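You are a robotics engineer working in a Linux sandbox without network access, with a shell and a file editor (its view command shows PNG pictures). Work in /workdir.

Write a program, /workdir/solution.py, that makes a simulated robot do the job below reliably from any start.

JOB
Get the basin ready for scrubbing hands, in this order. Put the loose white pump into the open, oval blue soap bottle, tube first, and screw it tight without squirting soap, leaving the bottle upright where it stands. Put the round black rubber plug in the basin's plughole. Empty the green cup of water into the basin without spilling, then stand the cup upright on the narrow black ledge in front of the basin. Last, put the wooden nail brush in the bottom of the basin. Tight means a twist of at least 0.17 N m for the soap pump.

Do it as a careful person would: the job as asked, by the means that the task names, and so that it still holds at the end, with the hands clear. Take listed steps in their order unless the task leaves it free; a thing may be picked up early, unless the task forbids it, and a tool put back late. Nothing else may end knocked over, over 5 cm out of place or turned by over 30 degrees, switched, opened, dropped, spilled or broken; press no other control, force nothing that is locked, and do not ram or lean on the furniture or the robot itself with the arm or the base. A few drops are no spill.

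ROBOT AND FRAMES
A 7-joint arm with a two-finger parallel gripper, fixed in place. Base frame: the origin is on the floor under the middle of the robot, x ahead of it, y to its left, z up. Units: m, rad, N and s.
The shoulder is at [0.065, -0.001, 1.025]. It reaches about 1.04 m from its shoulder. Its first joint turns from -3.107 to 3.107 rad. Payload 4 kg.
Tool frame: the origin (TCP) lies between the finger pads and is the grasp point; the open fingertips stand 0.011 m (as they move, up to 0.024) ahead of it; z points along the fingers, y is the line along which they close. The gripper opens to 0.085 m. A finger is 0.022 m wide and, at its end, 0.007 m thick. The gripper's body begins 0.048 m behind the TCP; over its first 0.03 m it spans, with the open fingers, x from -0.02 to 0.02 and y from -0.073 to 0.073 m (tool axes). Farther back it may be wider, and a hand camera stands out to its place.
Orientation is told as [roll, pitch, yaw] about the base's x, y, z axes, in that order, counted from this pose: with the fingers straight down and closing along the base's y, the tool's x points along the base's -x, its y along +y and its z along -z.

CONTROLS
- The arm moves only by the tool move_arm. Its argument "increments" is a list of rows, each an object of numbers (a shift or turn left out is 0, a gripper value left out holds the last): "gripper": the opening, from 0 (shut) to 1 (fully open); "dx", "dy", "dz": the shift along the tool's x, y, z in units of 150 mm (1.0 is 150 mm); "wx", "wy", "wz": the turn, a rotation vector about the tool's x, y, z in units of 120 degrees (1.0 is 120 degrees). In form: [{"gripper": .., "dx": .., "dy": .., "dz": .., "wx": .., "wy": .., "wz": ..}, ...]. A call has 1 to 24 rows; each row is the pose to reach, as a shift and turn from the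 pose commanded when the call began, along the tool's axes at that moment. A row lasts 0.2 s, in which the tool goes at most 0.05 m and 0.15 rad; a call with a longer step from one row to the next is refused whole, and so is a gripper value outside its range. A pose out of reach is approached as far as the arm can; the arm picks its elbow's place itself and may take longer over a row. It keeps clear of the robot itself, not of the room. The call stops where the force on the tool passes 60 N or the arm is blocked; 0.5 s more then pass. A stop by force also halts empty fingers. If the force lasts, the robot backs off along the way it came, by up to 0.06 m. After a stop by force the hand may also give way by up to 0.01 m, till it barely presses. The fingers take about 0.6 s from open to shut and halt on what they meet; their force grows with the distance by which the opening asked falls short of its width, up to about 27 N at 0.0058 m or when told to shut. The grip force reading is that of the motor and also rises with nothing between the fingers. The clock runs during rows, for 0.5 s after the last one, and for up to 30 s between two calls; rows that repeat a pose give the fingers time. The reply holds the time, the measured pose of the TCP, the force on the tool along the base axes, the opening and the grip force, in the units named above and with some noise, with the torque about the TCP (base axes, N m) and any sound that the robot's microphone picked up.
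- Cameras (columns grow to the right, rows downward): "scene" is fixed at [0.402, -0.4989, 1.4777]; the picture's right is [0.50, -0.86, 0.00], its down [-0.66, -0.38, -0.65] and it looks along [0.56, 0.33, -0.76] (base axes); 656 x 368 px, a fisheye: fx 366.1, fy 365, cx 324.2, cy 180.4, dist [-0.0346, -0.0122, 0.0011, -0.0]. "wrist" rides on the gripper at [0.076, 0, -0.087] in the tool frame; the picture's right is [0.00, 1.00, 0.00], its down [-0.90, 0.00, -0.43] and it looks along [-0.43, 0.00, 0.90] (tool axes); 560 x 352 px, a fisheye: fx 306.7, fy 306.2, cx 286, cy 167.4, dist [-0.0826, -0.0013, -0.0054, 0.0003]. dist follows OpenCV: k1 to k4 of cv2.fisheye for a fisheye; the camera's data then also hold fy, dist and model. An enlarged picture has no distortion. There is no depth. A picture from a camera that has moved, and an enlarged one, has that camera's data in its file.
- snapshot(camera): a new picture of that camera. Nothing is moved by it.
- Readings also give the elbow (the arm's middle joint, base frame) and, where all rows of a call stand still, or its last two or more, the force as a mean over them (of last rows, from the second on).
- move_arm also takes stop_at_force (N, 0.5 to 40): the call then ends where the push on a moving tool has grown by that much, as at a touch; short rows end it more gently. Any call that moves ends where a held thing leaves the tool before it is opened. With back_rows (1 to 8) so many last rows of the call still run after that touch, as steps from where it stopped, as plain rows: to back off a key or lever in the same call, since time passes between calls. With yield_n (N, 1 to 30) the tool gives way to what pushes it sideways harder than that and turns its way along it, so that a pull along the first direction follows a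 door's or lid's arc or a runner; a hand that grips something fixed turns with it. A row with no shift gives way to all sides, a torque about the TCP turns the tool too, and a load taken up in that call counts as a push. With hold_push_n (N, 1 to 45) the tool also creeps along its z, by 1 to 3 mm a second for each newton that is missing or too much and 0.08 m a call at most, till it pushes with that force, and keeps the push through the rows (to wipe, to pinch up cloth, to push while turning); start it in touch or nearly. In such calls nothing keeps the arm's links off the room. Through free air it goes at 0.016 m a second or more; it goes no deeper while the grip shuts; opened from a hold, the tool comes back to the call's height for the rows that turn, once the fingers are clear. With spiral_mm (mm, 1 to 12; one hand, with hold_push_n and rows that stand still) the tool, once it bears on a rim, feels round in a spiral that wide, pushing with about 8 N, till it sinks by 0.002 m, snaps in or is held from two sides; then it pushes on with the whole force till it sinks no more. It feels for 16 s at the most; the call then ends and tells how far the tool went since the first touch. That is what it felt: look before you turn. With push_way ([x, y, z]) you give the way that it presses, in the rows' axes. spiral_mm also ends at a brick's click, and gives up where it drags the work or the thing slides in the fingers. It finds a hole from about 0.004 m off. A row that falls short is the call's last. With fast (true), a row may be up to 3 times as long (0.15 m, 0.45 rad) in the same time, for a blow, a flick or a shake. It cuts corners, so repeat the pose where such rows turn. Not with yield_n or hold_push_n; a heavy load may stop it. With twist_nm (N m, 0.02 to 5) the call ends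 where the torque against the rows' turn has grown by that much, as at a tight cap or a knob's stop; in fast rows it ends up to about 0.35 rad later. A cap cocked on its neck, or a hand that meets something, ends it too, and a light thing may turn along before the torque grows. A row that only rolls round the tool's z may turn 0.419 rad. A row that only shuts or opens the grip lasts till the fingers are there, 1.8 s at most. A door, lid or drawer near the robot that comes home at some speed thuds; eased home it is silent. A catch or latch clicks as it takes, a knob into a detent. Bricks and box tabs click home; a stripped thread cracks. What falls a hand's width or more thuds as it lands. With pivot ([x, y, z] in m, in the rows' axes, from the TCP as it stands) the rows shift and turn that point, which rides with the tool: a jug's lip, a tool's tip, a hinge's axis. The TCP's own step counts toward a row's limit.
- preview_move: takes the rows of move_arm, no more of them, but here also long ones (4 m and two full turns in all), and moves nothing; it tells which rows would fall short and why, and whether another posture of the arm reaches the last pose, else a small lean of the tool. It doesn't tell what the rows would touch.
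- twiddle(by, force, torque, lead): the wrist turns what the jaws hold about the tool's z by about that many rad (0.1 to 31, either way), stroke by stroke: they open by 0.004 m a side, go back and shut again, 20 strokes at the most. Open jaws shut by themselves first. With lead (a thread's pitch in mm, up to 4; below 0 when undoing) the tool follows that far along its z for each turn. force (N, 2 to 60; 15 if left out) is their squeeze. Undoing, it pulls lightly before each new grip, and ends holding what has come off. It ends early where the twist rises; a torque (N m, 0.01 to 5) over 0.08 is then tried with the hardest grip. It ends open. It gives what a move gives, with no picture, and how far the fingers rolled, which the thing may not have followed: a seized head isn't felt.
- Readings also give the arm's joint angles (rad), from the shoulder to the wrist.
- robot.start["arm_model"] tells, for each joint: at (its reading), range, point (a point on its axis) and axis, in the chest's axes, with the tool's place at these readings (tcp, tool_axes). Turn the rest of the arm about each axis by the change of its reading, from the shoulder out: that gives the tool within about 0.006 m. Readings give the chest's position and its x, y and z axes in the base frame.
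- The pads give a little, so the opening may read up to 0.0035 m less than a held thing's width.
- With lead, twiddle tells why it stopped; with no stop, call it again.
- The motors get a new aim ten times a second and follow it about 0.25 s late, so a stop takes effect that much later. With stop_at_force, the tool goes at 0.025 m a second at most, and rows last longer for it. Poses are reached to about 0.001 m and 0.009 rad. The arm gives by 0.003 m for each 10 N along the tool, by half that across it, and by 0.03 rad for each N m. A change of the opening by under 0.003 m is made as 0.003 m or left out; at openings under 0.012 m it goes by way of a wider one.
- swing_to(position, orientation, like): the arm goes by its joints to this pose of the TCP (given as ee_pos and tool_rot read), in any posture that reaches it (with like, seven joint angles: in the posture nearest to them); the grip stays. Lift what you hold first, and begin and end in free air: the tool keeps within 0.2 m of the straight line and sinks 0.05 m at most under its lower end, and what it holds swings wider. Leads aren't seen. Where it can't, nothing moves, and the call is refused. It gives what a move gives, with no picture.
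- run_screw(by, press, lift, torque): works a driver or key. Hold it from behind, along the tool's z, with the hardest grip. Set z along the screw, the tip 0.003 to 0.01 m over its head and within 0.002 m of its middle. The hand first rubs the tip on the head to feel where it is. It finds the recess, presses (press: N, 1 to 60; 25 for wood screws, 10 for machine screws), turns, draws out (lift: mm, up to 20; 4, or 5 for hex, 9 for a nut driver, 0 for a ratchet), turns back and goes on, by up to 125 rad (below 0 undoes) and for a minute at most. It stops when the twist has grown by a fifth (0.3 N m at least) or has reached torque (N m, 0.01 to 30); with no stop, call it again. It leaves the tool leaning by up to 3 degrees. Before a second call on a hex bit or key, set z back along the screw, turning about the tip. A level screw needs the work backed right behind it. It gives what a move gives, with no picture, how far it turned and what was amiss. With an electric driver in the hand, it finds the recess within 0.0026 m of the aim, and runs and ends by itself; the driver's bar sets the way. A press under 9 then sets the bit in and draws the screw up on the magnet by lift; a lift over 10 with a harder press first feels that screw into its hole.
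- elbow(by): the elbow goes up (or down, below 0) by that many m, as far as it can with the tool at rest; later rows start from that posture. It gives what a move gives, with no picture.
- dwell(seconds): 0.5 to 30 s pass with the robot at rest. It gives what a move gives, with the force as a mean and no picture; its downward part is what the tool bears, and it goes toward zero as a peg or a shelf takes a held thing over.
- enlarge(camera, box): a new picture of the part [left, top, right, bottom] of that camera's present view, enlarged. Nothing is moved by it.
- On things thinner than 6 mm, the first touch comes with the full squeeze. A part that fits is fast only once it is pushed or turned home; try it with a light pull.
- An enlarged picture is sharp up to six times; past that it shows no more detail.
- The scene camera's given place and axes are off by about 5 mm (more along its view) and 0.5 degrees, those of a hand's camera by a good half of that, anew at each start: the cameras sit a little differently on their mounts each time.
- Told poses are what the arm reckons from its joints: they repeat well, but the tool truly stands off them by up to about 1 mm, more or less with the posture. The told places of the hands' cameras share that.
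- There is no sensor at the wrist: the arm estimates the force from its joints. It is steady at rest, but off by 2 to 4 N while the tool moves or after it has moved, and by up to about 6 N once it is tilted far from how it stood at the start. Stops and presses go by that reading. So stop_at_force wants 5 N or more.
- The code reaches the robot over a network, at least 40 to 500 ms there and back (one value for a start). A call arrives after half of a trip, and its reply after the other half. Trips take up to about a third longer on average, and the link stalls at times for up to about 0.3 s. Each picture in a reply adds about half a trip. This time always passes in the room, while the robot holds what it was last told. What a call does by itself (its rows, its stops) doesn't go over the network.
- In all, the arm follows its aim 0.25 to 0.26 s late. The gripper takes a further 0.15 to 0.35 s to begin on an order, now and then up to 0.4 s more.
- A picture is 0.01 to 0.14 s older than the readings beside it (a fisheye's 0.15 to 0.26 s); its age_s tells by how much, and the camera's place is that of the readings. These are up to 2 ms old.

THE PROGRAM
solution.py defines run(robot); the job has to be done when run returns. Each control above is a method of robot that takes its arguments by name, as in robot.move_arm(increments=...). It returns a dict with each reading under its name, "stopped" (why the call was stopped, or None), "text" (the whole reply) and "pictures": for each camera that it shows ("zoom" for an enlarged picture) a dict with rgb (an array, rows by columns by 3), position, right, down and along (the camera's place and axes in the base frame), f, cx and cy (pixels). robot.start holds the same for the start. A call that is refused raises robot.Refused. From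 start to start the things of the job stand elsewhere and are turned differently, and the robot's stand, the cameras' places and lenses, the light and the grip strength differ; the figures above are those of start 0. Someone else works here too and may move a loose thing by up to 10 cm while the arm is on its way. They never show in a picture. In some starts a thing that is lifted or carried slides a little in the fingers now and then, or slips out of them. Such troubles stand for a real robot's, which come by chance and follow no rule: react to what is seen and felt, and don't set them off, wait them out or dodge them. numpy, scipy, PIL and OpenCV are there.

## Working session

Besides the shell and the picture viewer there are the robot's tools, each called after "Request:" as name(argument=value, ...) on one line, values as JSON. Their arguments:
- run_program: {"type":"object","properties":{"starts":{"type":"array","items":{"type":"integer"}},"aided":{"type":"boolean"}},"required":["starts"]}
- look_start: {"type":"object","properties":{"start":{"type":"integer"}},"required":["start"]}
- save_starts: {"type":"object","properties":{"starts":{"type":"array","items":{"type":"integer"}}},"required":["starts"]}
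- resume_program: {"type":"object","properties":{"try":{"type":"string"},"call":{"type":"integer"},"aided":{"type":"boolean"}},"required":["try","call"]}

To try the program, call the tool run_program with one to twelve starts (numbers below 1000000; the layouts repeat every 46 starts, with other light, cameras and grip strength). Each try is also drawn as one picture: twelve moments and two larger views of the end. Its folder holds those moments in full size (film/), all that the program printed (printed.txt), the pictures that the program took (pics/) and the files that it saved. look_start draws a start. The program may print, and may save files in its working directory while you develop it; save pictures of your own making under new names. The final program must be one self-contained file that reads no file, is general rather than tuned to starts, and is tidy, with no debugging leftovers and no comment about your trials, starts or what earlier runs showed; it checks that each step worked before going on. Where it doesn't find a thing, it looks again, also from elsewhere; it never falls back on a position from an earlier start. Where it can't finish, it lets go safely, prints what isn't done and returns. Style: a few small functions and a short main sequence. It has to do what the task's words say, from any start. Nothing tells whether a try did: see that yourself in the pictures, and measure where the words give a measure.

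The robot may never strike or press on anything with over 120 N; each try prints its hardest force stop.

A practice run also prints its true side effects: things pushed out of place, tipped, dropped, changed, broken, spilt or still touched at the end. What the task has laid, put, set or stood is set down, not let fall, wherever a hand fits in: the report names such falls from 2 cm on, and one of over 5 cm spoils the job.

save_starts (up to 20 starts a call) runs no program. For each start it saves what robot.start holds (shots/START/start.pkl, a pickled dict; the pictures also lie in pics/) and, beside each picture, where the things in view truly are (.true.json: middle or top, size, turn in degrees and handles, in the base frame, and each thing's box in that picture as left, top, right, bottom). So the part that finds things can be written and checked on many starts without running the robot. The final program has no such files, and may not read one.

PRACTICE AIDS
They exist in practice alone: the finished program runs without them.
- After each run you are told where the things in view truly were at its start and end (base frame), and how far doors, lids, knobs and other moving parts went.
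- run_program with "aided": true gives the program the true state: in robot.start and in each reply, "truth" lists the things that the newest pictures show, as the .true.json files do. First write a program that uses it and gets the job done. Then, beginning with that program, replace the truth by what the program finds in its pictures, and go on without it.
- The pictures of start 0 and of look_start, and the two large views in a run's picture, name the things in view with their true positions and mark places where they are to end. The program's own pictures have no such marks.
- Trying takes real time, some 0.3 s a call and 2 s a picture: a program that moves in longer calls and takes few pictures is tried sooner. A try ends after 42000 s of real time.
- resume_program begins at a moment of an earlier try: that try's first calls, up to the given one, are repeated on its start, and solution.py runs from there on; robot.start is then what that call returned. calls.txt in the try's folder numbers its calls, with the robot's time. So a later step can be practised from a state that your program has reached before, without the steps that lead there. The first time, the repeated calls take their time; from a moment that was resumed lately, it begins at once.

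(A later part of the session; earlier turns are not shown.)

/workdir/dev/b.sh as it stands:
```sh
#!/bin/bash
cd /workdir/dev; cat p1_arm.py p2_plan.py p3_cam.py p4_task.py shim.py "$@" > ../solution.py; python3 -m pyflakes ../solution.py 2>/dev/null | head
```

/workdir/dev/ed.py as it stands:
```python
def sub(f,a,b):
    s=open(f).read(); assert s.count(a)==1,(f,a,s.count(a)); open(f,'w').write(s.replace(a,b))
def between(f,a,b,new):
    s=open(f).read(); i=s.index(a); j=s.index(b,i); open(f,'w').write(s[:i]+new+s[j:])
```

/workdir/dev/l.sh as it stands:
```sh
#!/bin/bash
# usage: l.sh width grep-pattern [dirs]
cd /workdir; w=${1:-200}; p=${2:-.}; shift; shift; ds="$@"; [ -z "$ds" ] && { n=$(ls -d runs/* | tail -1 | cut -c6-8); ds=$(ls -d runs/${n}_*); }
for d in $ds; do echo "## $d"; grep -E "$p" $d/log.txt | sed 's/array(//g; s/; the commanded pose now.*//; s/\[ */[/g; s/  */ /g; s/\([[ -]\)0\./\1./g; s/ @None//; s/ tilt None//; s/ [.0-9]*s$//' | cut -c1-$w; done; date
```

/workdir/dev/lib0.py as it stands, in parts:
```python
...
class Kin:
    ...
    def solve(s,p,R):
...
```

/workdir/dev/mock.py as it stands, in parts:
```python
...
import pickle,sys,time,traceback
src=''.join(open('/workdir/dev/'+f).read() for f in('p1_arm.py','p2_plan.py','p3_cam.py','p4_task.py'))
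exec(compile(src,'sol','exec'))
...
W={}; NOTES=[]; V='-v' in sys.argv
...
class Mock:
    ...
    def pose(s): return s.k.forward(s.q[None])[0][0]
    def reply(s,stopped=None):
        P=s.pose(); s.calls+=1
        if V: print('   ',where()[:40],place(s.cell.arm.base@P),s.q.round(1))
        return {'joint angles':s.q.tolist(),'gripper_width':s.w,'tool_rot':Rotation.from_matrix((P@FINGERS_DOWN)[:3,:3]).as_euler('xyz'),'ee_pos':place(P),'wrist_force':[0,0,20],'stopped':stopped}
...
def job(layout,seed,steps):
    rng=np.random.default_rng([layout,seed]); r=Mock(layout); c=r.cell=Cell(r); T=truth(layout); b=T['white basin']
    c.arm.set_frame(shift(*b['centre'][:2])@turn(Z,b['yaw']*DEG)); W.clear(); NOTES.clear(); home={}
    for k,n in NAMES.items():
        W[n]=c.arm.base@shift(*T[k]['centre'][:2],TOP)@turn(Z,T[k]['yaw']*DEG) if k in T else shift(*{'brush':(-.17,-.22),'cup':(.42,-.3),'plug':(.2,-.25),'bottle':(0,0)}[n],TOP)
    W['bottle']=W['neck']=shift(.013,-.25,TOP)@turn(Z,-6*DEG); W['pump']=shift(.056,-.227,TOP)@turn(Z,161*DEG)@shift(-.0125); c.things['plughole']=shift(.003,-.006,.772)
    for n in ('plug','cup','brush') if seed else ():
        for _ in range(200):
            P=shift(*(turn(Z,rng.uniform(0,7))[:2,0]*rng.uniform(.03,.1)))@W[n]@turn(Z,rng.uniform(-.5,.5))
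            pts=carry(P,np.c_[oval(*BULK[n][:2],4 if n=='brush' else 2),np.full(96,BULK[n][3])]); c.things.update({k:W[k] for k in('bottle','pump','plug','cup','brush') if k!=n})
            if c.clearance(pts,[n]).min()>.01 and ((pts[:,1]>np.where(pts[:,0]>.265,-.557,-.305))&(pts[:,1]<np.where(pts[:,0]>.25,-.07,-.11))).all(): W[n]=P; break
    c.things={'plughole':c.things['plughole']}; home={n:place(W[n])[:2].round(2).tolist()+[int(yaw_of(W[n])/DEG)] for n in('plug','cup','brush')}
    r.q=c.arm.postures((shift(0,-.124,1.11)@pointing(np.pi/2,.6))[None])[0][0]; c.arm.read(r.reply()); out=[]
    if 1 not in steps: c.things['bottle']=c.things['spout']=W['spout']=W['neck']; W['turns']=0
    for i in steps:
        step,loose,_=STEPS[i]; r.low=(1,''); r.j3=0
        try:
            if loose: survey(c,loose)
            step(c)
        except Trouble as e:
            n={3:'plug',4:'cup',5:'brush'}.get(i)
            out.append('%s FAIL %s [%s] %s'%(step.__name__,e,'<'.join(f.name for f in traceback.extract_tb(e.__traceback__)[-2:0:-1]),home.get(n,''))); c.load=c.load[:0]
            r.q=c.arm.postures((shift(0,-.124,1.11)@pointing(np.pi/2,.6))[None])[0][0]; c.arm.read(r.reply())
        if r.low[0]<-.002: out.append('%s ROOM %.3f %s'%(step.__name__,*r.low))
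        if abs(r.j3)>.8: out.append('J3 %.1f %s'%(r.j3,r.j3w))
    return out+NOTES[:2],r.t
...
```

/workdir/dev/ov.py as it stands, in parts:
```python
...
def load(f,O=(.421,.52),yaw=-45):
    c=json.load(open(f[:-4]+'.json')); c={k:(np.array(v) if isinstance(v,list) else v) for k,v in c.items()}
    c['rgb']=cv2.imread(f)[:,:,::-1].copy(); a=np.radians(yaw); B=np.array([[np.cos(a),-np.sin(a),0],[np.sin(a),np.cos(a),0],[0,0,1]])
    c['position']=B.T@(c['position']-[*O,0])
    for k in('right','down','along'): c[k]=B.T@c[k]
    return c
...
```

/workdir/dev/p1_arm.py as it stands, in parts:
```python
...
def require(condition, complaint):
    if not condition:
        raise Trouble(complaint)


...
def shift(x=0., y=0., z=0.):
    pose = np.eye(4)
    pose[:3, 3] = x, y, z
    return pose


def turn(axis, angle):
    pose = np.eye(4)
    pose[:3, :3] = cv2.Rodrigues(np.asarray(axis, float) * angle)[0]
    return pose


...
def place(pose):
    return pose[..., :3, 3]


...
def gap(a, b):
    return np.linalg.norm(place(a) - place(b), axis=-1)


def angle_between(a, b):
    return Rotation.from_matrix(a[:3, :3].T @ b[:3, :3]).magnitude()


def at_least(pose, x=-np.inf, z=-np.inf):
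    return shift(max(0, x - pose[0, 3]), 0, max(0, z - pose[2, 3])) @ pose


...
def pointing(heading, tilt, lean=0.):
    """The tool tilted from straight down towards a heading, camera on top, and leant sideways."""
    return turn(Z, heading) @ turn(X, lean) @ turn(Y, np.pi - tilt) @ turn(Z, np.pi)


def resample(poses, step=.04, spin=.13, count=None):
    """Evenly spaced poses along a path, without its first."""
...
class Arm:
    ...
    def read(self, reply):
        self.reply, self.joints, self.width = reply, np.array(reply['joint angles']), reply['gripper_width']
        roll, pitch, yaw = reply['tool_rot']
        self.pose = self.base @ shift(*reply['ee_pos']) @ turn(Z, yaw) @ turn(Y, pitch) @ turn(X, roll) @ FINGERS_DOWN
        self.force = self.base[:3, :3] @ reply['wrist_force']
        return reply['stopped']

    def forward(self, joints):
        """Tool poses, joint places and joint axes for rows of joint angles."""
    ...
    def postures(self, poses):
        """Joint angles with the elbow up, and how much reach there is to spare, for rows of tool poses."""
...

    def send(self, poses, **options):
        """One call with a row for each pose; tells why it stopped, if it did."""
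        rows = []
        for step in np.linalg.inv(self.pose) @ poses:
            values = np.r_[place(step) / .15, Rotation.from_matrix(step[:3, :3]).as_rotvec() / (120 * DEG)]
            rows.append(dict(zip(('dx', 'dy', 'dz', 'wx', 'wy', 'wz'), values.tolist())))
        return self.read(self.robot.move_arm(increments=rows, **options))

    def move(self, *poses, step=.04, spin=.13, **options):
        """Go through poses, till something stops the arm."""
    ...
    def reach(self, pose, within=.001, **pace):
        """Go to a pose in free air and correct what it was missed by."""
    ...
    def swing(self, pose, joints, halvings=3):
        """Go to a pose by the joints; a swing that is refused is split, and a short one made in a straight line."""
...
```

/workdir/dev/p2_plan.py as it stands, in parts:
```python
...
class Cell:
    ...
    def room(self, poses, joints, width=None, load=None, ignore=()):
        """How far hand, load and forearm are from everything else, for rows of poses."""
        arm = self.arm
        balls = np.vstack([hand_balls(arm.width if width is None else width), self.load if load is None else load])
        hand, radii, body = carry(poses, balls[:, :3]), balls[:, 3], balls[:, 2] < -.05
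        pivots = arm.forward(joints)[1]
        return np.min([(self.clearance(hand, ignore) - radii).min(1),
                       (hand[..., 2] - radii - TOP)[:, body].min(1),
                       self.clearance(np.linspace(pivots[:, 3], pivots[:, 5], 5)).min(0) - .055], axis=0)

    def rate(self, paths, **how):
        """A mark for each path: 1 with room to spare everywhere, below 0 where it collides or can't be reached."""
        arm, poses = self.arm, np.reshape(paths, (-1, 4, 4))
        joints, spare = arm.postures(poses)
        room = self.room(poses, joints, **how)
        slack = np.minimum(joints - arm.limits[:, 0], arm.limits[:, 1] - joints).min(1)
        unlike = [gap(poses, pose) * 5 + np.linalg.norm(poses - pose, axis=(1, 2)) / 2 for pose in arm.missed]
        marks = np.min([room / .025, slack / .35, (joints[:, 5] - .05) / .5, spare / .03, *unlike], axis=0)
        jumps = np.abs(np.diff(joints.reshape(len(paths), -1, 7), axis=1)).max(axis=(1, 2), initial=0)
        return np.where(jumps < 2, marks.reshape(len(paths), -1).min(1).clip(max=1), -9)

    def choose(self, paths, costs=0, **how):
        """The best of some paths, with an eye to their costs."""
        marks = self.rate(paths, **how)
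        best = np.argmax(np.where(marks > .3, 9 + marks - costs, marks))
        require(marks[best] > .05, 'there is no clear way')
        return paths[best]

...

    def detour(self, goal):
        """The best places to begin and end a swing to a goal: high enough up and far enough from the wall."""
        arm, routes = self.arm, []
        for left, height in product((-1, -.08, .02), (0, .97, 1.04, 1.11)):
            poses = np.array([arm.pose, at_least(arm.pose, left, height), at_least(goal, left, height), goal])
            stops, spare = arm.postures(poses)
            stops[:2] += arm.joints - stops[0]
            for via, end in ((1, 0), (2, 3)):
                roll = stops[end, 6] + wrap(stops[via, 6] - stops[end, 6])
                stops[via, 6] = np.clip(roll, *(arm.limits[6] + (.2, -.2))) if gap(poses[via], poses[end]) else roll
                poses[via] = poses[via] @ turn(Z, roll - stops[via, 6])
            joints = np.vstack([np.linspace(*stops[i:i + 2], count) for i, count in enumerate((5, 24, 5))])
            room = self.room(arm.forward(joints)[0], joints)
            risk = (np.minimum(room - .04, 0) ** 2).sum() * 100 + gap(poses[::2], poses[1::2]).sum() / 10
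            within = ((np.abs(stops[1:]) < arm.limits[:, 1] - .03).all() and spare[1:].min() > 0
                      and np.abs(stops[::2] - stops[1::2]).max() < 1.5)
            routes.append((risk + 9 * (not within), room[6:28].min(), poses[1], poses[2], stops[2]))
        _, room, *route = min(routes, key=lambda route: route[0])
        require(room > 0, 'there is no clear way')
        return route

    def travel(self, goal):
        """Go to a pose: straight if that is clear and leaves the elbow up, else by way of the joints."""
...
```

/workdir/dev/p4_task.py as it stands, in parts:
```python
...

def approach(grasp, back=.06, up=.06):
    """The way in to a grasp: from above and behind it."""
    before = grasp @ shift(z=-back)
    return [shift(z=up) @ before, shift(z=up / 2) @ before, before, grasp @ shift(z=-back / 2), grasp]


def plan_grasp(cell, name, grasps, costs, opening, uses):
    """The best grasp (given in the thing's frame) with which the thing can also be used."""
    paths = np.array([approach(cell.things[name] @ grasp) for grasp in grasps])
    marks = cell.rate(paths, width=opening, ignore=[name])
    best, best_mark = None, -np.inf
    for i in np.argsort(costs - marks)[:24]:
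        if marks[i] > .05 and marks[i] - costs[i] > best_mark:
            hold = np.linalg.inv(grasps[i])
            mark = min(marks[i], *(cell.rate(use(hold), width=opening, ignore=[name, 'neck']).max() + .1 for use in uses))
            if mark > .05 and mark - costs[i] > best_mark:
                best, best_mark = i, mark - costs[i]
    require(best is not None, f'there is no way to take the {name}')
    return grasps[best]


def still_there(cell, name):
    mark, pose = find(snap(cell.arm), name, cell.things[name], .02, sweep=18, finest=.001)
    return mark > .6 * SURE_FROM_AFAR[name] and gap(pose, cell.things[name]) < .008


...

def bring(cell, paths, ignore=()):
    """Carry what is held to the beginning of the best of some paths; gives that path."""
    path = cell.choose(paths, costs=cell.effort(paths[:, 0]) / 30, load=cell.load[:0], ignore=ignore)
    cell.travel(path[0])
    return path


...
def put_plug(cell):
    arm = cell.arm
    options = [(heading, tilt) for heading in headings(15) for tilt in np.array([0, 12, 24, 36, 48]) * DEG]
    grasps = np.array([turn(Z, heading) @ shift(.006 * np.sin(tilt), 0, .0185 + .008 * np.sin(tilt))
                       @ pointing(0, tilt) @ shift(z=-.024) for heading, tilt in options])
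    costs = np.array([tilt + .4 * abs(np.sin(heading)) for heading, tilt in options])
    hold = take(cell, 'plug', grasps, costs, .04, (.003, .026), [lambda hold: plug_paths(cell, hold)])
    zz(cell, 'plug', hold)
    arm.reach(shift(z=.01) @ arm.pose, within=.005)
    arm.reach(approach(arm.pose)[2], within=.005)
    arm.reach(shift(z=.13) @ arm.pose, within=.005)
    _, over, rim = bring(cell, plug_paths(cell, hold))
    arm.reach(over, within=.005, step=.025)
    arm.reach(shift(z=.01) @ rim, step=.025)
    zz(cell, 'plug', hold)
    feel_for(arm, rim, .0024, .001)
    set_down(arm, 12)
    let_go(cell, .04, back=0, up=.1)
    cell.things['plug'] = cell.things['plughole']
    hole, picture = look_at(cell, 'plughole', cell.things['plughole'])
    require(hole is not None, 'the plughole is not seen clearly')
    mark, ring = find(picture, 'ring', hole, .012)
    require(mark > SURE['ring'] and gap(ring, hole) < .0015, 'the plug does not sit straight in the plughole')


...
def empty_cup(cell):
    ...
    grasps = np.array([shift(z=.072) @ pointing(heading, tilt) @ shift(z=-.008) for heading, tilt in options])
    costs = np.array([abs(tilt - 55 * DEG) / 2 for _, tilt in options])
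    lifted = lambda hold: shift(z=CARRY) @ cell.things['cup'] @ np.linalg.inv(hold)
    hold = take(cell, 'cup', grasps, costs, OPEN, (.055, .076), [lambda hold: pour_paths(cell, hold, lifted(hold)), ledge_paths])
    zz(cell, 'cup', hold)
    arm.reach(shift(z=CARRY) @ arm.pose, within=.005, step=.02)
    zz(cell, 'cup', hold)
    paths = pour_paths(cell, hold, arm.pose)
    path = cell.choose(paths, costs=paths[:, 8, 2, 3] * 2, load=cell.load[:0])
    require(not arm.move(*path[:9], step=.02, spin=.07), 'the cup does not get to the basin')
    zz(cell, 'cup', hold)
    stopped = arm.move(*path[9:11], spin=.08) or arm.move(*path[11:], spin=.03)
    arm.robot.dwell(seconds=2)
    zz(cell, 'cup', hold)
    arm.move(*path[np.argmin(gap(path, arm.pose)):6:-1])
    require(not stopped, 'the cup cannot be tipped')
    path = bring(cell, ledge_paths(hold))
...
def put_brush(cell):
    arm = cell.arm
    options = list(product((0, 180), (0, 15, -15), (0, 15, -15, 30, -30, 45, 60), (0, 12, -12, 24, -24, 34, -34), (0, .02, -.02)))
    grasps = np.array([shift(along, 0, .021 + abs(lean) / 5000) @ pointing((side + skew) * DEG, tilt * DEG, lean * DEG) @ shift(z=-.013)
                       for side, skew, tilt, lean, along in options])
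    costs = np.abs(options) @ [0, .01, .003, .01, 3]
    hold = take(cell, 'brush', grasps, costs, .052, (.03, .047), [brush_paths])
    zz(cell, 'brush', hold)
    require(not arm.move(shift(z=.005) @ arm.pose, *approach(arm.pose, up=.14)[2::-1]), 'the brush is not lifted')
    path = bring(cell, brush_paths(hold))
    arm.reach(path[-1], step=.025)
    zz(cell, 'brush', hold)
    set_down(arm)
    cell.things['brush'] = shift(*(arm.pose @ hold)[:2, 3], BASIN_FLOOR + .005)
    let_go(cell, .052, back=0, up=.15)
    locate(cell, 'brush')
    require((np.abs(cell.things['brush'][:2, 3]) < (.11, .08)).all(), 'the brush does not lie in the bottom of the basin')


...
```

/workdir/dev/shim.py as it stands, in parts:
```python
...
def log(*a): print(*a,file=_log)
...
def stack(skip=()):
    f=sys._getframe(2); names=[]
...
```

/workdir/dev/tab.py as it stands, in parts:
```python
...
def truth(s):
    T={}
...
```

```bash
cd /workdir/dev && export OMP_NUM_THREADS=1 && (python3 mock.py 12345 'range(46)' '[0,2]' > m0.txt 2>&1 & python3 mock.py 345 'range(46)' '[1,3]' > m1.txt 2>&1; wait); cut -c1-230 m0.txt m1.txt
```

```text
0 0 J3 -1.2 empty_cup | put_brush ROOM -0.060 swing<travel<bring<put_brush | J3 2.0 reach<travel<bring<put_brush
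1 0 J3 -1.3 empty_cup | put_brush ROOM -0.008 put_brush
2 0 J3 1.1 reach<travel<bring<put_brush
4 0 put_brush ROOM -0.005 reach<travel<bring<put_brush
5 0 J3 -1.3 empty_cup
7 0 insert_pump ROOM -0.022 let_go<let_go<insert_pump | J3 -1.4 empty_cup | put_brush FAIL there is no clear way [detour<travel<bring<put_brush] [-0.23, -0.21, -47] | J3 -1.5 put_brush
8 0 J3 -1.2 empty_cup
9 0 J3 -1.3 empty_cup
10 0 J3 -1.3 empty_cup
11 0 J3 -1.3 empty_cup
12 0 J3 -1.4 empty_cup
13 0 J3 -1.3 empty_cup | put_brush ROOM -0.006 put_brush
14 0 J3 -1.3 empty_cup
15 0 J3 -1.4 empty_cup
16 0 J3 -1.3 empty_cup
18 0 J3 -1.2 empty_cup
21 0 J3 -1.3 empty_cup
22 0 J3 -1.3 empty_cup
23 0 J3 -1.3 empty_cup
24 0 J3 -1.2 empty_cup
25 0 J3 -1.2 empty_cup | put_brush ROOM -0.004 reach<travel<bring<put_brush
26 0 empty_cup ROOM -0.031 empty_cup | J3 1.4 empty_cup
27 0 J3 -1.2 empty_cup
29 0 J3 -1.2 empty_cup
30 0 put_brush ROOM -0.006 reach<travel<bring<put_brush
31 0 empty_cup ROOM -0.034 empty_cup | J3 1.4 empty_cup
32 0 J3 -1.3 empty_cup
33 0 tighten_pump FAIL there is no clear way [detour<travel<go_over<look_at<locate<locate_bottle<locate_spout<tighten_pump]  | J3 1.2 empty_cup | put_brush ROOM -0.002 put_brush
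34 0 J3 -1.3 empty_cup
35 0 J3 -1.3 empty_cup
36 0 empty_cup ROOM -0.049 empty_cup | J3 1.4 empty_cup
37 0 tighten_pump FAIL there is no clear way [detour<travel<go_over<look_at<locate<locate_bottle<locate_spout<tighten_pump]  | J3 -1.3 empty_cup
40 0 empty_cup ROOM -0.028 empty_cup | J3 1.3 empty_cup
41 0 J3 -1.3 empty_cup
42 0 J3 -1.2 empty_cup
43 0 J3 -1.4 empty_cup
44 0 J3 -1.2 empty_cup
45 0 J3 -1.3 empty_cup
0 2 J3 -1.2 empty_cup
1 2 J3 -1.3 empty_cup | put_brush ROOM -0.013 put_brush
3 2 J3 -1.2 empty_cup
4 2 J3 -0.9 take<take<empty_cup | put_brush FAIL there is no way to take the brush [plan_grasp<take<take<put_brush] [-0.05, -0.22, -111]
5 2 J3 -1.3 empty_cup
7 2 insert_pump ROOM -0.022 let_go<let_go<insert_pump | J3 -1.4 empty_cup
8 2 J3 1.2 empty_cup
10 2 J3 -1.3 empty_cup
Traceback (most recent call last):
  File "/workdir/dev/mock.py", line 111, in <module>
    out,t=job(layout,seed,steps); n+=1; bad+=bool(out); ts.append(t)
          ~~~^^^^^^^^^^^^^^^^^^^
  File "/workdir/dev/mock.py", line 99, in job
    step(c)
    ~~~~^^^
  File "sol", line 857, in tighten_pump
  File "sol", line 825, in locate_spout
  File "sol", line 741, in locate_bottle
  File "sol", line 576, in locate
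  File "sol", line 545, in look_at
  File "/workdir/dev/mock.py", line 65, in find
    P=W[name]; return (1,P) if allowed or gap(P,guess)<.04 else (0,guess)
      ~^^^^^^
KeyError: 'spout'
0 1 J3 -1.2 empty_cup
1 1 J3 -1.3 empty_cup
3 1 J3 -1.2 empty_cup
4 1 put_plug FAIL there is no way to take the plug [plan_grasp<take<take<put_plug] [0.28, -0.19, 169]
5 1 J3 -1.3 empty_cup
6 1 put_brush ROOM -0.074 put_brush | J3 1.0 take<take<put_brush
7 1 J3 -1.4 empty_cup
8 1 J3 -1.2 empty_cup
9 1 J3 -1.3 empty_cup
10 1 put_brush ROOM -0.024 put_brush
11 1 J3 -1.3 empty_cup
12 1 J3 -1.3 empty_cup
13 1 J3 -1.3 empty_cup
14 1 J3 -1.3 empty_cup
15 1 J3 -1.4 empty_cup
16 1 J3 -1.3 empty_cup
18 1 J3 -1.2 empty_cup | put_brush ROOM -0.015 reach<travel<take<take | J3 0.9 take<take<put_brush
19 1 put_brush ROOM -0.031 reach<travel<take<take
21 1 J3 -1.3 empty_cup
22 1 J3 -1.3 empty_cup
23 1 J3 -1.2 empty_cup
24 1 J3 -1.2 empty_cup
25 1 J3 -1.3 empty_cup
26 1 empty_cup ROOM -0.035 empty_cup | J3 1.4 empty_cup
27 1 J3 -1.2 empty_cup
29 1 J3 -1.2 empty_cup
30 1 J3 -1.3 empty_cup
31 1 empty_cup ROOM -0.031 empty_cup | J3 1.4 empty_cup
32 1 J3 -1.3 empty_cup
33 1 J3 -1.3 empty_cup
34 1 J3 -1.3 empty_cup
35 1 J3 -1.3 empty_cup
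36 1 J3 -1.4 empty_cup
37 1 J3 -1.3 empty_cup
40 1 J3 -1.3 empty_cup
41 1 J3 -1.3 empty_cup | put_brush ROOM -0.060 put_brush
42 1 J3 -1.3 empty_cup
43 1 J3 -1.4 empty_cup
44 1 J3 -1.2 empty_cup
45 1 J3 -1.5 empty_cup
0 3 J3 -1.2 empty_cup
3 3 J3 -1.2 empty_cup
5 3 J3 -1.3 empty_cup
6 3 put_brush ROOM -0.003 reach<travel<bring<put_brush
7 3 J3 -1.4 empty_cup | put_brush ROOM -0.002 reach<travel<go_over<look_at
8 3 J3 -1.2 empty_cup
9 3 J3 -1.3 empty_cup
10 3 empty_cup ROOM -0.031 empty_cup | J3 1.3 empty_cup
13 3 J3 -1.3 empty_cup
15 3 J3 -1.4 empty_cup
16 3 J3 -1.3 empty_cup
18 3 J3 -1.2 empty_cup | put_brush ROOM -0.016 put_brush
21 3 J3 -1.3 empty_cup
22 3 J3 -1.3 empty_cup
23 3 J3 -1.3 empty_cup
24 3 J3 -1.2 empty_cup
25 3 J3 -1.3 empty_cup | put_brush ROOM -0.007 reach<travel<bring<put_brush
26 3 empty_cup ROOM -0.030 empty_cup | J3 1.3 empty_cup | put_brush FAIL there is no way to take the brush [plan_grasp<take<take<put_brush] [-0.06, -0.23, 88]
27 3 J3 -1.2 empty_cup
30 3 J3 -1.3 empty_cup
31 3 J3 -1.3 empty_cup
32 3 J3 -1.3 empty_cup | put_brush ROOM -0.047 swing<travel<bring<put_brush | J3 -2.0 reach<travel<bring<put_brush
33 3 J3 -1.2 empty_cup
34 3 J3 -1.3 empty_cup | put_brush FAIL there is no clear way [detour<travel<bring<put_brush] [-0.17, -0.19, -160] | J3 1.4 put_brush
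36 3 J3 -1.3 empty_cup
37 3 J3 -1.3 empty_cup
38 3 J3 -1.3 empty_cup
40 3 J3 -1.3 empty_cup
41 3 J3 -1.4 empty_cup | put_brush FAIL there is no way to take the brush [plan_grasp<take<take<put_brush] [-0.21, -0.15, -32] | put_brush ROOM -0.005 reach<travel<go_over<look_at
42 3 J3 -1.2 empty_cup | put_brush ROOM -0.059 put_brush | J3 1.1 take<take<put_brush
43 3 J3 -1.4 empty_cup
44 3 J3 -1.2 empty_cup
45 3 J3 -1.3 empty_cup
73 of 92 time 127
```

```bash
cd /workdir/dev; ./l.sh 120 '^m (empty_cup|reach<empty_cup)' runs/034_start2{00,05,14,16}; export OMP_NUM_THREADS=1; python3 mock.py 4 '[16]' '[0]' -v | grep -E '^ +(reach<)?empty_cup'
```

```text
## runs/034_start200
m reach<empty_cup 392.0 [.4773 -.4079 .9806] q [-.6 .6 -. 1.7 -1. 1.3 2.2] F [-1. 1. -2.] w .0711 25.3 
m empty_cup 396.3 [.2045 -.2078 .98 ] q [-.1 .5 -.3 2. -1.4 .7 2.3] F [1. . -1.] w .07 23.4 
m empty_cup 400.2 [.0152 -.0675 .8972] q [.4 .8 -.3 1.9 -2. .4 2.7] F [-3. 2. -1.] w .07 22.9 
m empty_cup 402.7 [.0035 -.0681 .9193] q [.5 .7 -.2 1.6 -1.1 .5 1.2] F [-3. 2. -2.] w .07 23.4 
m empty_cup 406.9 [-.0004 -.0588 .9397] q [.5 .8 -. 1.4 -1.1 .9 .6] F [-2. . -1.] w .07 23.0 
m empty_cup 411.2 [.0083 -.0464 .9586] q [.4 .9 -.1 1.4 -1.2 1.1 .3] F [-4. 1. -.] w .07 22.5 
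m empty_cup 415.4 [.0252 -.0361 .9641] q [.3 1. -.2 1.5 -1.5 1.2 .3] F [-5. 1. -1.] w .07 22.1 
m empty_cup 422.9 [.0156 -.068 .9809] q [.1 .7 -.9 1.8 -1. .1 1.8] F [-2. 2. 1.] w .07 22.3 
m reach<empty_cup 430.9 [.1461 -.2475 .8364] q [. .9 -.1 1.8 -1.1 1.1 2.6] F [-2. 1. 2.] w .07 22.4 
m reach<empty_cup 431.8 [.147 -.2478 .8378] q [. .9 -.1 1.8 -1.1 1.1 2.6] F [-3. 1. .] w .07 22.3 
m reach<empty_cup 432.6 [.1452 -.2482 .838 ] q [. .9 -.1 1.8 -1.1 1.1 2.6] F [-2. 2. 1.] w .07 22.1 
m reach<empty_cup 433.4 [.1469 -.2475 .8368] q [. .9 -.1 1.8 -1.1 1.1 2.6] F [-3. 1. 1.] w .07 22.5 
## runs/034_start205
m reach<empty_cup 485.1 [.4068 -.3661 .9804] q [.6 .7 .1 1.6 .7 1.5 -2.4] F [1. -1. -4.] w .0725 41.3 
m empty_cup 489.0 [.1834 -.2023 .98 ] q [1.1 .6 -.2 1.8 1.1 1.3 -2.4] F [2. -1. -4.] w .0725 41.9 
m empty_cup 492.4 [.0157 -.0794 .9275] q [1.1 .7 -.3 1.9 1.6 1. -2.3] F [1. 2. -1.] w .0725 41.5 
m empty_cup 494.6 [.0048 -.0717 .95 ] q [.8 .6 -.5 1.6 1. .8 -1.9] F [-. . -3.] w .0725 41.7 
m empty_cup 498.8 [.0092 -.0619 .973 ] q [.5 .6 -.7 1.5 .6 .8 -1.7] F [-. -. -4.] w .0725 41.7 
m empty_cup 503.1 [.0233 -.0549 .9893] q [.1 .7 -1. 1.6 .3 .5 -1.7] F [-2. -. -3.] w .0725 42.1 
m empty_cup 507.3 [.0438 -.0562 .9971] q [-.2 1. -1.3 1.8 .1 .1 -1.6] F [. 1. -1.] w .0725 41.6 
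m empty_cup 514.3 [.015 -.0787 .9808] q [1.1 .6 -.3 1.8 1.5 .9 -2.2] F [. . -2.] w .0725 42.1 
m reach<empty_cup 533.5 [.2061 -.2457 .8379] q [-. .9 -.1 1.7 -.8 1.3 2.6] F [-1. . -1.] w .072 41.5 
## runs/034_start214
m reach<empty_cup 398.3 [.4015 -.1119 .9814] q [-.6 .9 -1. 1.7 -.3 .4 1.4] F [1. -. -6.] w .0713 42.3 
m empty_cup 401.5 [.1671 -.0849 .9818] q [-.3 .9 -1.1 1.7 -.3 .5 1.4] F [2. -1. -3.] w .0713 42.9 
m empty_cup 404.3 [.036 -.0696 .8968] q [-.1 1.1 -1. 1.6 -.2 .5 1.5] F [4. 1. -3.] w .0713 42.9 
m empty_cup 406.4 [.0253 -.0766 .9195] q [.2 .9 -.8 1.5 -.3 .8 1. ] F [3. 2. -5.] w .0713 42.7 
m empty_cup 410.5 [.0183 -.0697 .9409] q [.3 1. -.6 1.2 -.4 1.2 .5] F [3. 1. -3.] w .0713 42.8 
m empty_cup 414.7 [.0179 -.0555 .957 ] q [.3 1.1 -.6 1. -.6 1.4 .1] F [6. -1. -1.] w .0713 41.0 
m empty_cup 418.9 [.0294 -.038 .9663] q [.2 1.2 -.6 1. -.8 1.4 -.1] F [2. -2. -2.] w .0713 40.7 
m empty_cup 425.9 [.0358 -.0707 .9819] q [-.1 .9 -1. 1.6 -.2 .6 1.4] F [2. -3. -3.] w .0713 40.3 
m reach<empty_cup 434.4 [.1774 -.2454 .8374] q [. .9 -.1 1.7 -.9 1.2 2.6] F [2. -1. -.] w .0713 40.5 
m reach<empty_cup 435.1 [.1765 -.2474 .8372] q [. .9 -.1 1.8 -.9 1.2 2.6] F [3. -. .] w .0713 40.5 
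## runs/034_start216
m reach<empty_cup 369.4 [.4136 -.289 .981 ] q [-.4 .7 . 1.6 -1. 1.3 2.2] F [-1. -4. -2.] w .0706 19.7 
m empty_cup 373.1 [.1697 -.1523 .9809] q [-. .5 -.2 2. -1.4 .8 2.3] F [-1. -4. -2.] w .0698 19.4 
m empty_cup 376.3 [.0154 -.0685 .8976] q [.4 .7 -.2 2. -2.1 .6 2.8] F [. -2. -2.] w .0698 19.1 
m empty_cup 378.7 [.003 -.0682 .9198] q [.4 .6 -.2 1.8 -1.2 .5 1.3] F [-. -5. -3.] w .0698 19.2 
m empty_cup 382.9 [.0002 -.0581 .9409] q [.5 .7 -.1 1.6 -1.1 .8 .7] F [-2. -3. -3.] w .0698 19.2 
m empty_cup 387.1 [.008 -.0455 .9572] q [.3 .8 -.1 1.6 -1.2 1. .4] F [-1. -2. -1.] w .0698 18.7 
m empty_cup 391.4 [.025 -.0382 .9655] q [.2 .9 -.2 1.6 -1.5 1.2 .4] F [-2. -4. -.] w .0698 17.9 
m empty_cup 399.3 [.0147 -.0678 .9814] q [-.1 .8 -1.1 1.9 -1.2 -.1 2. ] F [-3. -1. .] w .0698 18.5 
m reach<empty_cup 407.5 [.2067 -.2491 .8382] q [-.1 .9 -.1 1.8 -.9 1.2 2.6] F [-1. -5. -4.] w .0698 18.7 
m reach<empty_cup 408.3 [.2059 -.2488 .8376] q [-.1 .9 -.1 1.8 -.9 1.2 2.6] F [-1. -4. -2.] w .0698 17.6 
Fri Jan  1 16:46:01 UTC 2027
    reach<empty_cup [ 0.472 -0.397  0.981] [ 0.4  0.8  0.   1.4  0.9  1.5 -2.2]
    empty_cup [ 0.213 -0.217  0.981] [ 0.8  0.6 -0.2  1.8  1.2  1.2 -2.3]
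    empty_cup [ 0.015 -0.079  0.927] [ 1.   0.7 -0.3  1.8  1.7  0.9 -2.3]
    empty_cup [ 0.005 -0.073  0.949] [ 0.7  0.7 -0.6  1.5  1.   0.9 -1.8]
    empty_cup [ 0.007 -0.062  0.972] [ 0.4  0.8 -0.8  1.3  0.6  0.9 -1.6]
    empty_cup [ 0.022 -0.055  0.99 ] [ 0.1  0.9 -1.   1.4  0.3  0.7 -1.6]
    empty_cup [ 0.044 -0.056  0.998] [-0.2  1.1 -1.3  1.6  0.2  0.3 -1.6]
    empty_cup [ 0.015 -0.079  0.981] [ 1.   0.6 -0.3  1.7  1.6  0.8 -2.1]
    reach<empty_cup [ 0.206 -0.248  0.837] [-0.   0.9 -0.   1.7 -1.   1.2  2.5]
```

```bash
cd /workdir/dev && cat > x4.py <<'E'
def elbow_test(cell):
    arm=cell.arm
    for P,Q in ((shift(.1,-.2,1.0)@pointing(1.5,0),turn(Z,-2.4)),(shift(.05,-.1,1.0)@pointing(2.2,1.0),turn(Z,-1.9)),(shift(.05,-.1,1.0)@pointing(.8,1.0),turn(Z,1.9)),(shift(.1,-.3,1.05)@pointing(1.5,0.1),turn(Z,-2.4))):
        cell.travel(P); arm.move(P@Q)
        for by in (.3,.3):
            before=arm.pose; e=arm.reply['elbow']
            r=arm.robot.elbow(by=by); arm.read(r); log('T',e,r['elbow'],'tool moved %.4f %.3f'%(gap(before,arm.pose),angle_between(before,arm.pose)),arm.postures(arm.pose[None])[0][0].round(1))
STEPS=[STEPS[0],(elbow_test,[],'')]
E
./b.sh x4.py
```

```text
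(no output)
```

Request:
run_program(starts=[200], aided=true)

```text
start 200: the program ran to its end; ended at 119 s after 41 calls; force stops 0; side effects: none; picture: runs/036_start200/film.png
truly, at the start (base frame, m): blue soap bottle middle [0.36, 0.37, 0.805], turned -51.0 degrees; rubber basin plug middle [0.464, 0.245, 0.763], turned 143.0 degrees; plughole top [0.525, 0.55, 0.772], turned -45.0 degrees; plastic cup middle [0.581, -0.065, 0.794], turned 120.0 degrees; white basin middle [0.527, 0.556, 0.808], turned -45.0 degrees; basin ledge top [0.355, 0.383, 0.744], turned -45.0 degrees; nail brush middle [0.269, 0.51, 0.761], turned -78.0 degrees; basin top [0.527, 0.556, 0.78], turned -45.0 degrees
truly, at the end (base frame, m): blue soap bottle middle [0.36, 0.37, 0.805], turned -51.0 degrees; rubber basin plug middle [0.464, 0.245, 0.763], turned 143.0 degrees; plughole top [0.525, 0.55, 0.772], turned -45.0 degrees; plastic cup middle [0.581, -0.065, 0.794], turned 120.0 degrees; white basin middle [0.527, 0.556, 0.808], turned -45.0 degrees; basin ledge top [0.355, 0.383, 0.744], turned -45.0 degrees; nail brush middle [0.269, 0.51, 0.761], turned -78.0 degrees; basin top [0.527, 0.556, 0.78], turned -45.0 degrees; soap pump head middle [0.434, 0.278, 0.755], slid to -0.0 (shut 0.0, open 0.011); soap pump middle [0.405, 0.356, 0.758], turned 26.0 degrees; tap knob middle [0.603, 0.626, 1.034], turned to 0.0 degrees (shut 0.0, open 90.0)
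truly, parts that move: tap knob turns from 0 (shut) to 90 (open) degrees: 0 at the start, 0 to 0 on the way, 0 at the end; soap pump head slides from 0 (shut) to 11 (open) mm: -0 at the start, -0 to -0 on the way, -0 at the end
```

```bash
cd /workdir/dev && ./l.sh 280 'elbow_test|!!|^T' runs/036_start200 | grep -v travel
```

```text
## runs/036_start200
===== elbow_test [.87 3.1899 -2.0048]
m elbow_test 55.9 [.0997 -.2 .9986] q [.4 .6 -.6 1.3 .3 1.4 2.2] F [-. -1. 1.] w .0851 .1 
m elbow_test 57.0 [.1 -.1999 .9987] q [.5 .6 -.4 1.3 .2 1.3 2.2] F [-2. . -.] w .0851 .1 ['out of reach, approached as far as the arm can: row 1']
T [.2811, .09, 1.3711] [.267, .1019, 1.3771] tool moved .0004 .005 [.7 .5 . 1.3 . 1.3 2.4]
m elbow_test 58.3 [.0998 -.2001 .9986] q [.6 .6 -.2 1.3 .1 1.3 2.3] F [-1. . -.] w .0851 .1 ['out of reach, approached as far as the arm can: row 1']
T [.267, .1019, 1.3771] [.2479, .1189, 1.382] tool moved .0003 .001 [.7 .5 . 1.3 . 1.3 2.4]
m elbow_test 67.9 [.0504 -.0998 1.0001] q [-.2 .8 -1.1 1.8 -.2 .2 3.1] F [-2. . -1.] w .0851 .1 
m elbow_test 68.8 [.0503 -.0997 1.0001] q [-.2 .8 -1.1 1.8 -.2 .2 3.1] F [-2. 1. -1.] w .0851 .0 ['out of reach, approached as far as the arm can: row 1']
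T [.361, -.0729, 1.3101] [.3609, -.0721, 1.31] tool moved .0001 .002 [.5 .5 . 1.8 -1.5 .8 -2.2]
m elbow_test 69.8 [.0503 -.0998 1.0001] q [-.2 .8 -1.1 1.8 -.2 .2 3.1] F [-2. 1. -1.] w .0851 .1 ['out of reach, approached as far as the arm can: row 1']
T [.3609, -.0721, 1.31] [.3609, -.0721, 1.31] tool moved .0001 .000 [.5 .5 . 1.8 -1.5 .8 -2.2]
m elbow_test 91.3 [.0708 -.0988 1.0113] q [1.8 .8 1.2 1.7 .1 .4 -3. ] F [-1. 1. 1.] w .0851 .1 ['the forearm leant on something, up to 88 N', 'hardest press of base, trunk or arm so far: 87 N', 'stopped in row 15: the arm was blocked (forearm on something outside); the commanded 
m elbow_test 92.2 [.0708 -.0989 1.0113] q [1.8 .8 1.2 1.7 .1 .4 -3. ] F [-1. 1. 1.] w .0851 .0 ['out of reach, approached as far as the arm can: row 1', 'hardest press of base, trunk or arm so far: 87 N']
T [-.0159, .309, 1.3001] [-.0159, .309, 1.3001] tool moved .0001 .000 [1.2 .6 . 1.7 1.3 .9 2.3]
m elbow_test 93.2 [.0708 -.0989 1.0113] q [1.8 .8 1.2 1.7 .1 .4 -3. ] F [-1. 1. 1.] w .0851 .0 ['out of reach, approached as far as the arm can: row 1', 'hardest press of base, trunk or arm so far: 87 N']
T [-.0159, .309, 1.3001] [-.0159, .309, 1.3001] tool moved .0000 .000 [1.2 .6 . 1.7 1.3 .9 2.3]
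m elbow_test 107.7 [.1003 -.3003 1.0497] q [.4 .2 -.4 1.6 .1 1.2 2.3] F [-. . .] w .0851 .0 ['hardest press of base, trunk or arm so far: 87 N']
m elbow_test 108.6 [.1002 -.3002 1.0495] q [.4 .2 -.4 1.6 .1 1.2 2.3] F [-. . .] w .0851 .0 ['out of reach, approached as far as the arm can: row 1', 'hardest press of base, trunk or arm so far: 87 N']
T [.1531, .0321, 1.434] [.1531, .0321, 1.434] tool moved .0002 .004 [.7 .2 . 1.6 -. 1.2 2.4]
m elbow_test 109.5 [.1002 -.3002 1.0496] q [.4 .2 -.4 1.6 .1 1.2 2.3] F [-1. . .] w .0851 .1 ['out of reach, approached as far as the arm can: row 1', 'hardest press of base, trunk or arm so far: 87 N']
T [.1531, .0321, 1.434] [.1531, .0321, 1.434] tool moved .0001 .002 [.7 .2 . 1.6 -. 1.2 2.4]
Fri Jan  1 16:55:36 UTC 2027
```

```bash
cd /workdir/dev && cp -r /workdir/dev/p?_*.py /tmp/ && python3 - <<'E'
from ed import *
sub('p1_arm.py',"    def send(self",'''    def follow(self, paths, joints):
        """The joint angles along paths that begin near some: the arm makes each step by the least turn of its joints."""
        track = []
        for poses in np.swapaxes(paths, 0, 1):
            for share in (.4, .7, 1):
                tool, pivots, shafts = self.forward(joints)
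                askew = Rotation.from_matrix(poses[:, :3, :3] @ np.swapaxes(tool[:, :3, :3], 1, 2)).as_rotvec()
                miss = share * np.c_[place(poses) - place(tool), askew][..., None]
                effect = np.concatenate([np.cross(shafts, place(tool)[:, None] - pivots), shafts], axis=2)
                step = effect @ np.linalg.solve(np.swapaxes(effect, 1, 2) @ effect + 1e-4 * np.eye(6), miss)
                joints = joints + step[..., 0]
            track.append(joints)
        return np.stack(track, axis=1)

    def send(self''')
sub('p2_plan.py',"5)).min(0) - .055]","5)).min(0) - .06]")
between('p2_plan.py',"    def rate(","    def choose(",'''    def rate(self, paths, from_here=False, **how):
        """A mark for each path: 1 with room to spare everywhere, below 0 where it collides or can't be reached."""
        arm, paths = self.arm, np.array(paths)
        poses = paths.reshape(-1, 4, 4)
        upright, spare = arm.postures(poses)
        starts = np.tile(arm.joints, (len(paths), 1)) if from_here else upright[::paths.shape[1]]
        joints = arm.follow(paths, starts).reshape(-1, 7)
        room = self.room(poses, joints, **how)
        slack = np.minimum(joints - arm.limits[:, 0], arm.limits[:, 1] - joints).min(1)
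        unlike = [gap(poses, pose) * 5 + np.linalg.norm(poses - pose, axis=(1, 2)) / 2 for pose in arm.missed]
        marks = np.min([room / .025, slack / .35, (joints[:, 5] - .05) / .5, spare / .03, *unlike], axis=0)
        return marks.reshape(len(paths), -1).min(1).clip(max=1)

''')
s=open('p2_plan.py').read(); s=s[:s.index("    def detour(")]+'''    def detour(self, goal, posture):
        """The best places to begin and end a swing to a goal: high enough up and far enough from the wall."""
        arm, routes = self.arm, []
        ends, starts = (arm.pose, goal), np.array([arm.joints, posture])
        rolls = np.maximum(np.abs(starts[:, 6:]), arm.limits[6, 1] - .2)
        for left, height in product((-1, -.08, .02), (0, .97, 1.04, 1.11)):
            paths = np.array([resample([end, at_least(end, left, height)], count=4) for end in ends])
            legs = arm.follow(paths, starts)
            legs[..., 6] = np.clip(legs[..., 6], -rolls, rolls)
            joints = np.vstack([legs[0], np.linspace(*legs[:, -1], 24), legs[1]])
            room = self.room(arm.forward(joints)[0], joints)
            risk = (np.minimum(room - .04, 0) ** 2).sum() * 100 + gap(paths[:, 0], paths[:, -1]).sum() / 8
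            within = (np.abs(joints) < arm.limits[:, 1]).all() and arm.postures(paths[:, -1])[1].min() > 0
            routes.append((risk + 9 * (not within), room[6:26].min(), legs[:, -1]))
        _, room, stops = min(routes, key=lambda route: route[0])
        require(room > 0, 'there is no clear way')
        return (*arm.forward(stops)[0], stops[1])

    def travel(self, goal):
        """Go to a pose: straight if that is clear and leaves the elbow up, else by way of the joints."""
        arm, straight = self.arm, resample([self.arm.pose, goal], count=16)[None]
        posture = arm.postures(goal[None])[0][0]
        if np.abs(arm.follow(straight, arm.joints[None])[0, -1] - posture).max() > .3 or self.rate(straight, True) < .6:
            begin, end, joints = self.detour(goal, posture)
            if gap(begin, arm.pose) > .005:
                arm.reach(begin, within=.005)
            arm.swing(end, joints)
        if gap(arm.pose, goal) > .005 or angle_between(arm.pose, goal) > .03:
            arm.reach(goal, within=.005)
'''; open('p2_plan.py','w').write(s)
between('p4_task.py',"def plan_grasp","def still_there",'''def departures(grasp):
    """Ways up and out with a thing that has been gripped: straight up, or backwards at first."""
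    return np.array([[shift(z=up) @ grasp @ shift(z=-back * share)
                      for share, up in ((.2, .01), (1, .01), (1, .06), (1, LIFT - back))] for back in (0, .06)])


def plan_grasp(cell, name, grasps, costs, opening, uses):
    """The best grasp (given in the thing's frame) with which the thing can also be lifted and used."""
    paths = np.array([approach(cell.things[name] @ grasp) for grasp in grasps])
    marks = cell.rate(paths, width=opening, ignore=[name])
    best, best_mark = None, -np.inf
    for i in np.argsort(costs - marks)[:24]:
        if marks[i] > .05 and marks[i] - costs[i] > best_mark:
            hold = np.linalg.inv(grasps[i])
            onward = [departures(paths[i, -1]), *(use(hold) for use in uses)]
            mark = min(marks[i], *(cell.rate(ways, width=opening, ignore=[name, 'neck']).max() + .1 for ways in onward))
            if mark > .05 and mark - costs[i] > best_mark:
                best, best_mark = i, mark - costs[i]
    require(best is not None, f'there is no way to take the {name}')
    return grasps[best]


''')
sub('p4_task.py',"def approach(grasp","LIFT = .17\n\n\ndef approach(grasp")
sub('p4_task.py',"def bring(cell",'''def lift(cell):
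    paths = departures(cell.arm.pose)
    path = paths[np.argmax(cell.rate(paths[:, 1:], from_here=True))]
    require(not cell.arm.move(*path, step=.02), 'what was gripped is not lifted')


def bring(cell''')
sub('p4_task.py','''    arm.reach(shift(z=.01) @ arm.pose, within=.005)
    arm.reach(approach(arm.pose)[2], within=.005)
    arm.reach(shift(z=.13) @ arm.pose, within=.005)
''','''    lift(cell)
''')
sub('p4_task.py','''    require(not arm.move(shift(z=.005) @ arm.pose, *approach(arm.pose, up=.14)[2::-1]), 'the brush is not lifted')
''','''    lift(cell)
''')
sub('p4_task.py',"    path = cell.choose(paths, costs=paths[:, 8, 2, 3] * 2, load=cell.load[:0])","    path = cell.choose(paths, costs=paths[:, 8, 2, 3] * 2, from_here=True, load=cell.load[:0])")
sub('mock.py',"if abs(r.j3)>.8:","if r.j3>.8 or r.j3<-1.6:")
sub('mock.py',"    if 1 not in steps: c.things","    W['spout']=W['neck']; W['turns']=0\n    if 1 not in steps: c.things")
E
cat > mk.sh <<'E'
#!/bin/bash
cd /workdir/dev; export OMP_NUM_THREADS=1
python3 mock.py $1 'range(23)' "$2" > m0.txt 2>&1 & python3 mock.py $1 'range(23,46)' "$2" > m1.txt 2>&1; wait; cut -c1-230 m0.txt m1.txt
E
chmod +x mk.sh; time ./mk.sh 12345 '[0]'
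```

```text
1 0 tighten_pump ROOM -0.003 reach<travel<go_over<look_at
13 0 tighten_pump ROOM -0.004 reach<travel<go_over<look_at | J3 -2.2 reach<travel<bring<put_brush
14 0 tighten_pump ROOM -0.005 reach<travel<go_over<look_at | put_brush ROOM -0.008 set_down<put_brush
15 0 tighten_pump ROOM -0.004 reach<travel<go_over<look_at
4 of 23 time 293
28 0 tighten_pump ROOM -0.006 reach<travel<go_over<look_at
33 0 tighten_pump FAIL there is no clear way [detour<travel<go_over<look_at<locate<locate_bottle<locate_spout<tighten_pump]  | tighten_pump ROOM -0.002 let_go<let_go<twist_head<twist_head
36 0 tighten_pump ROOM -0.005 reach<travel<go_over<look_at
37 0 tighten_pump FAIL there is no clear way [detour<travel<go_over<look_at<locate<locate_bottle<locate_spout<tighten_pump]  | tighten_pump ROOM -0.002 let_go<let_go<twist_head<twist_head
43 0 tighten_pump ROOM -0.005 reach<travel<go_over<look_at
44 0 insert_pump ROOM -0.004 let_go<let_go<insert_pump
6 of 23 time 281
real	1m49.829s
user	3m32.068s
sys	0m0.869s
```

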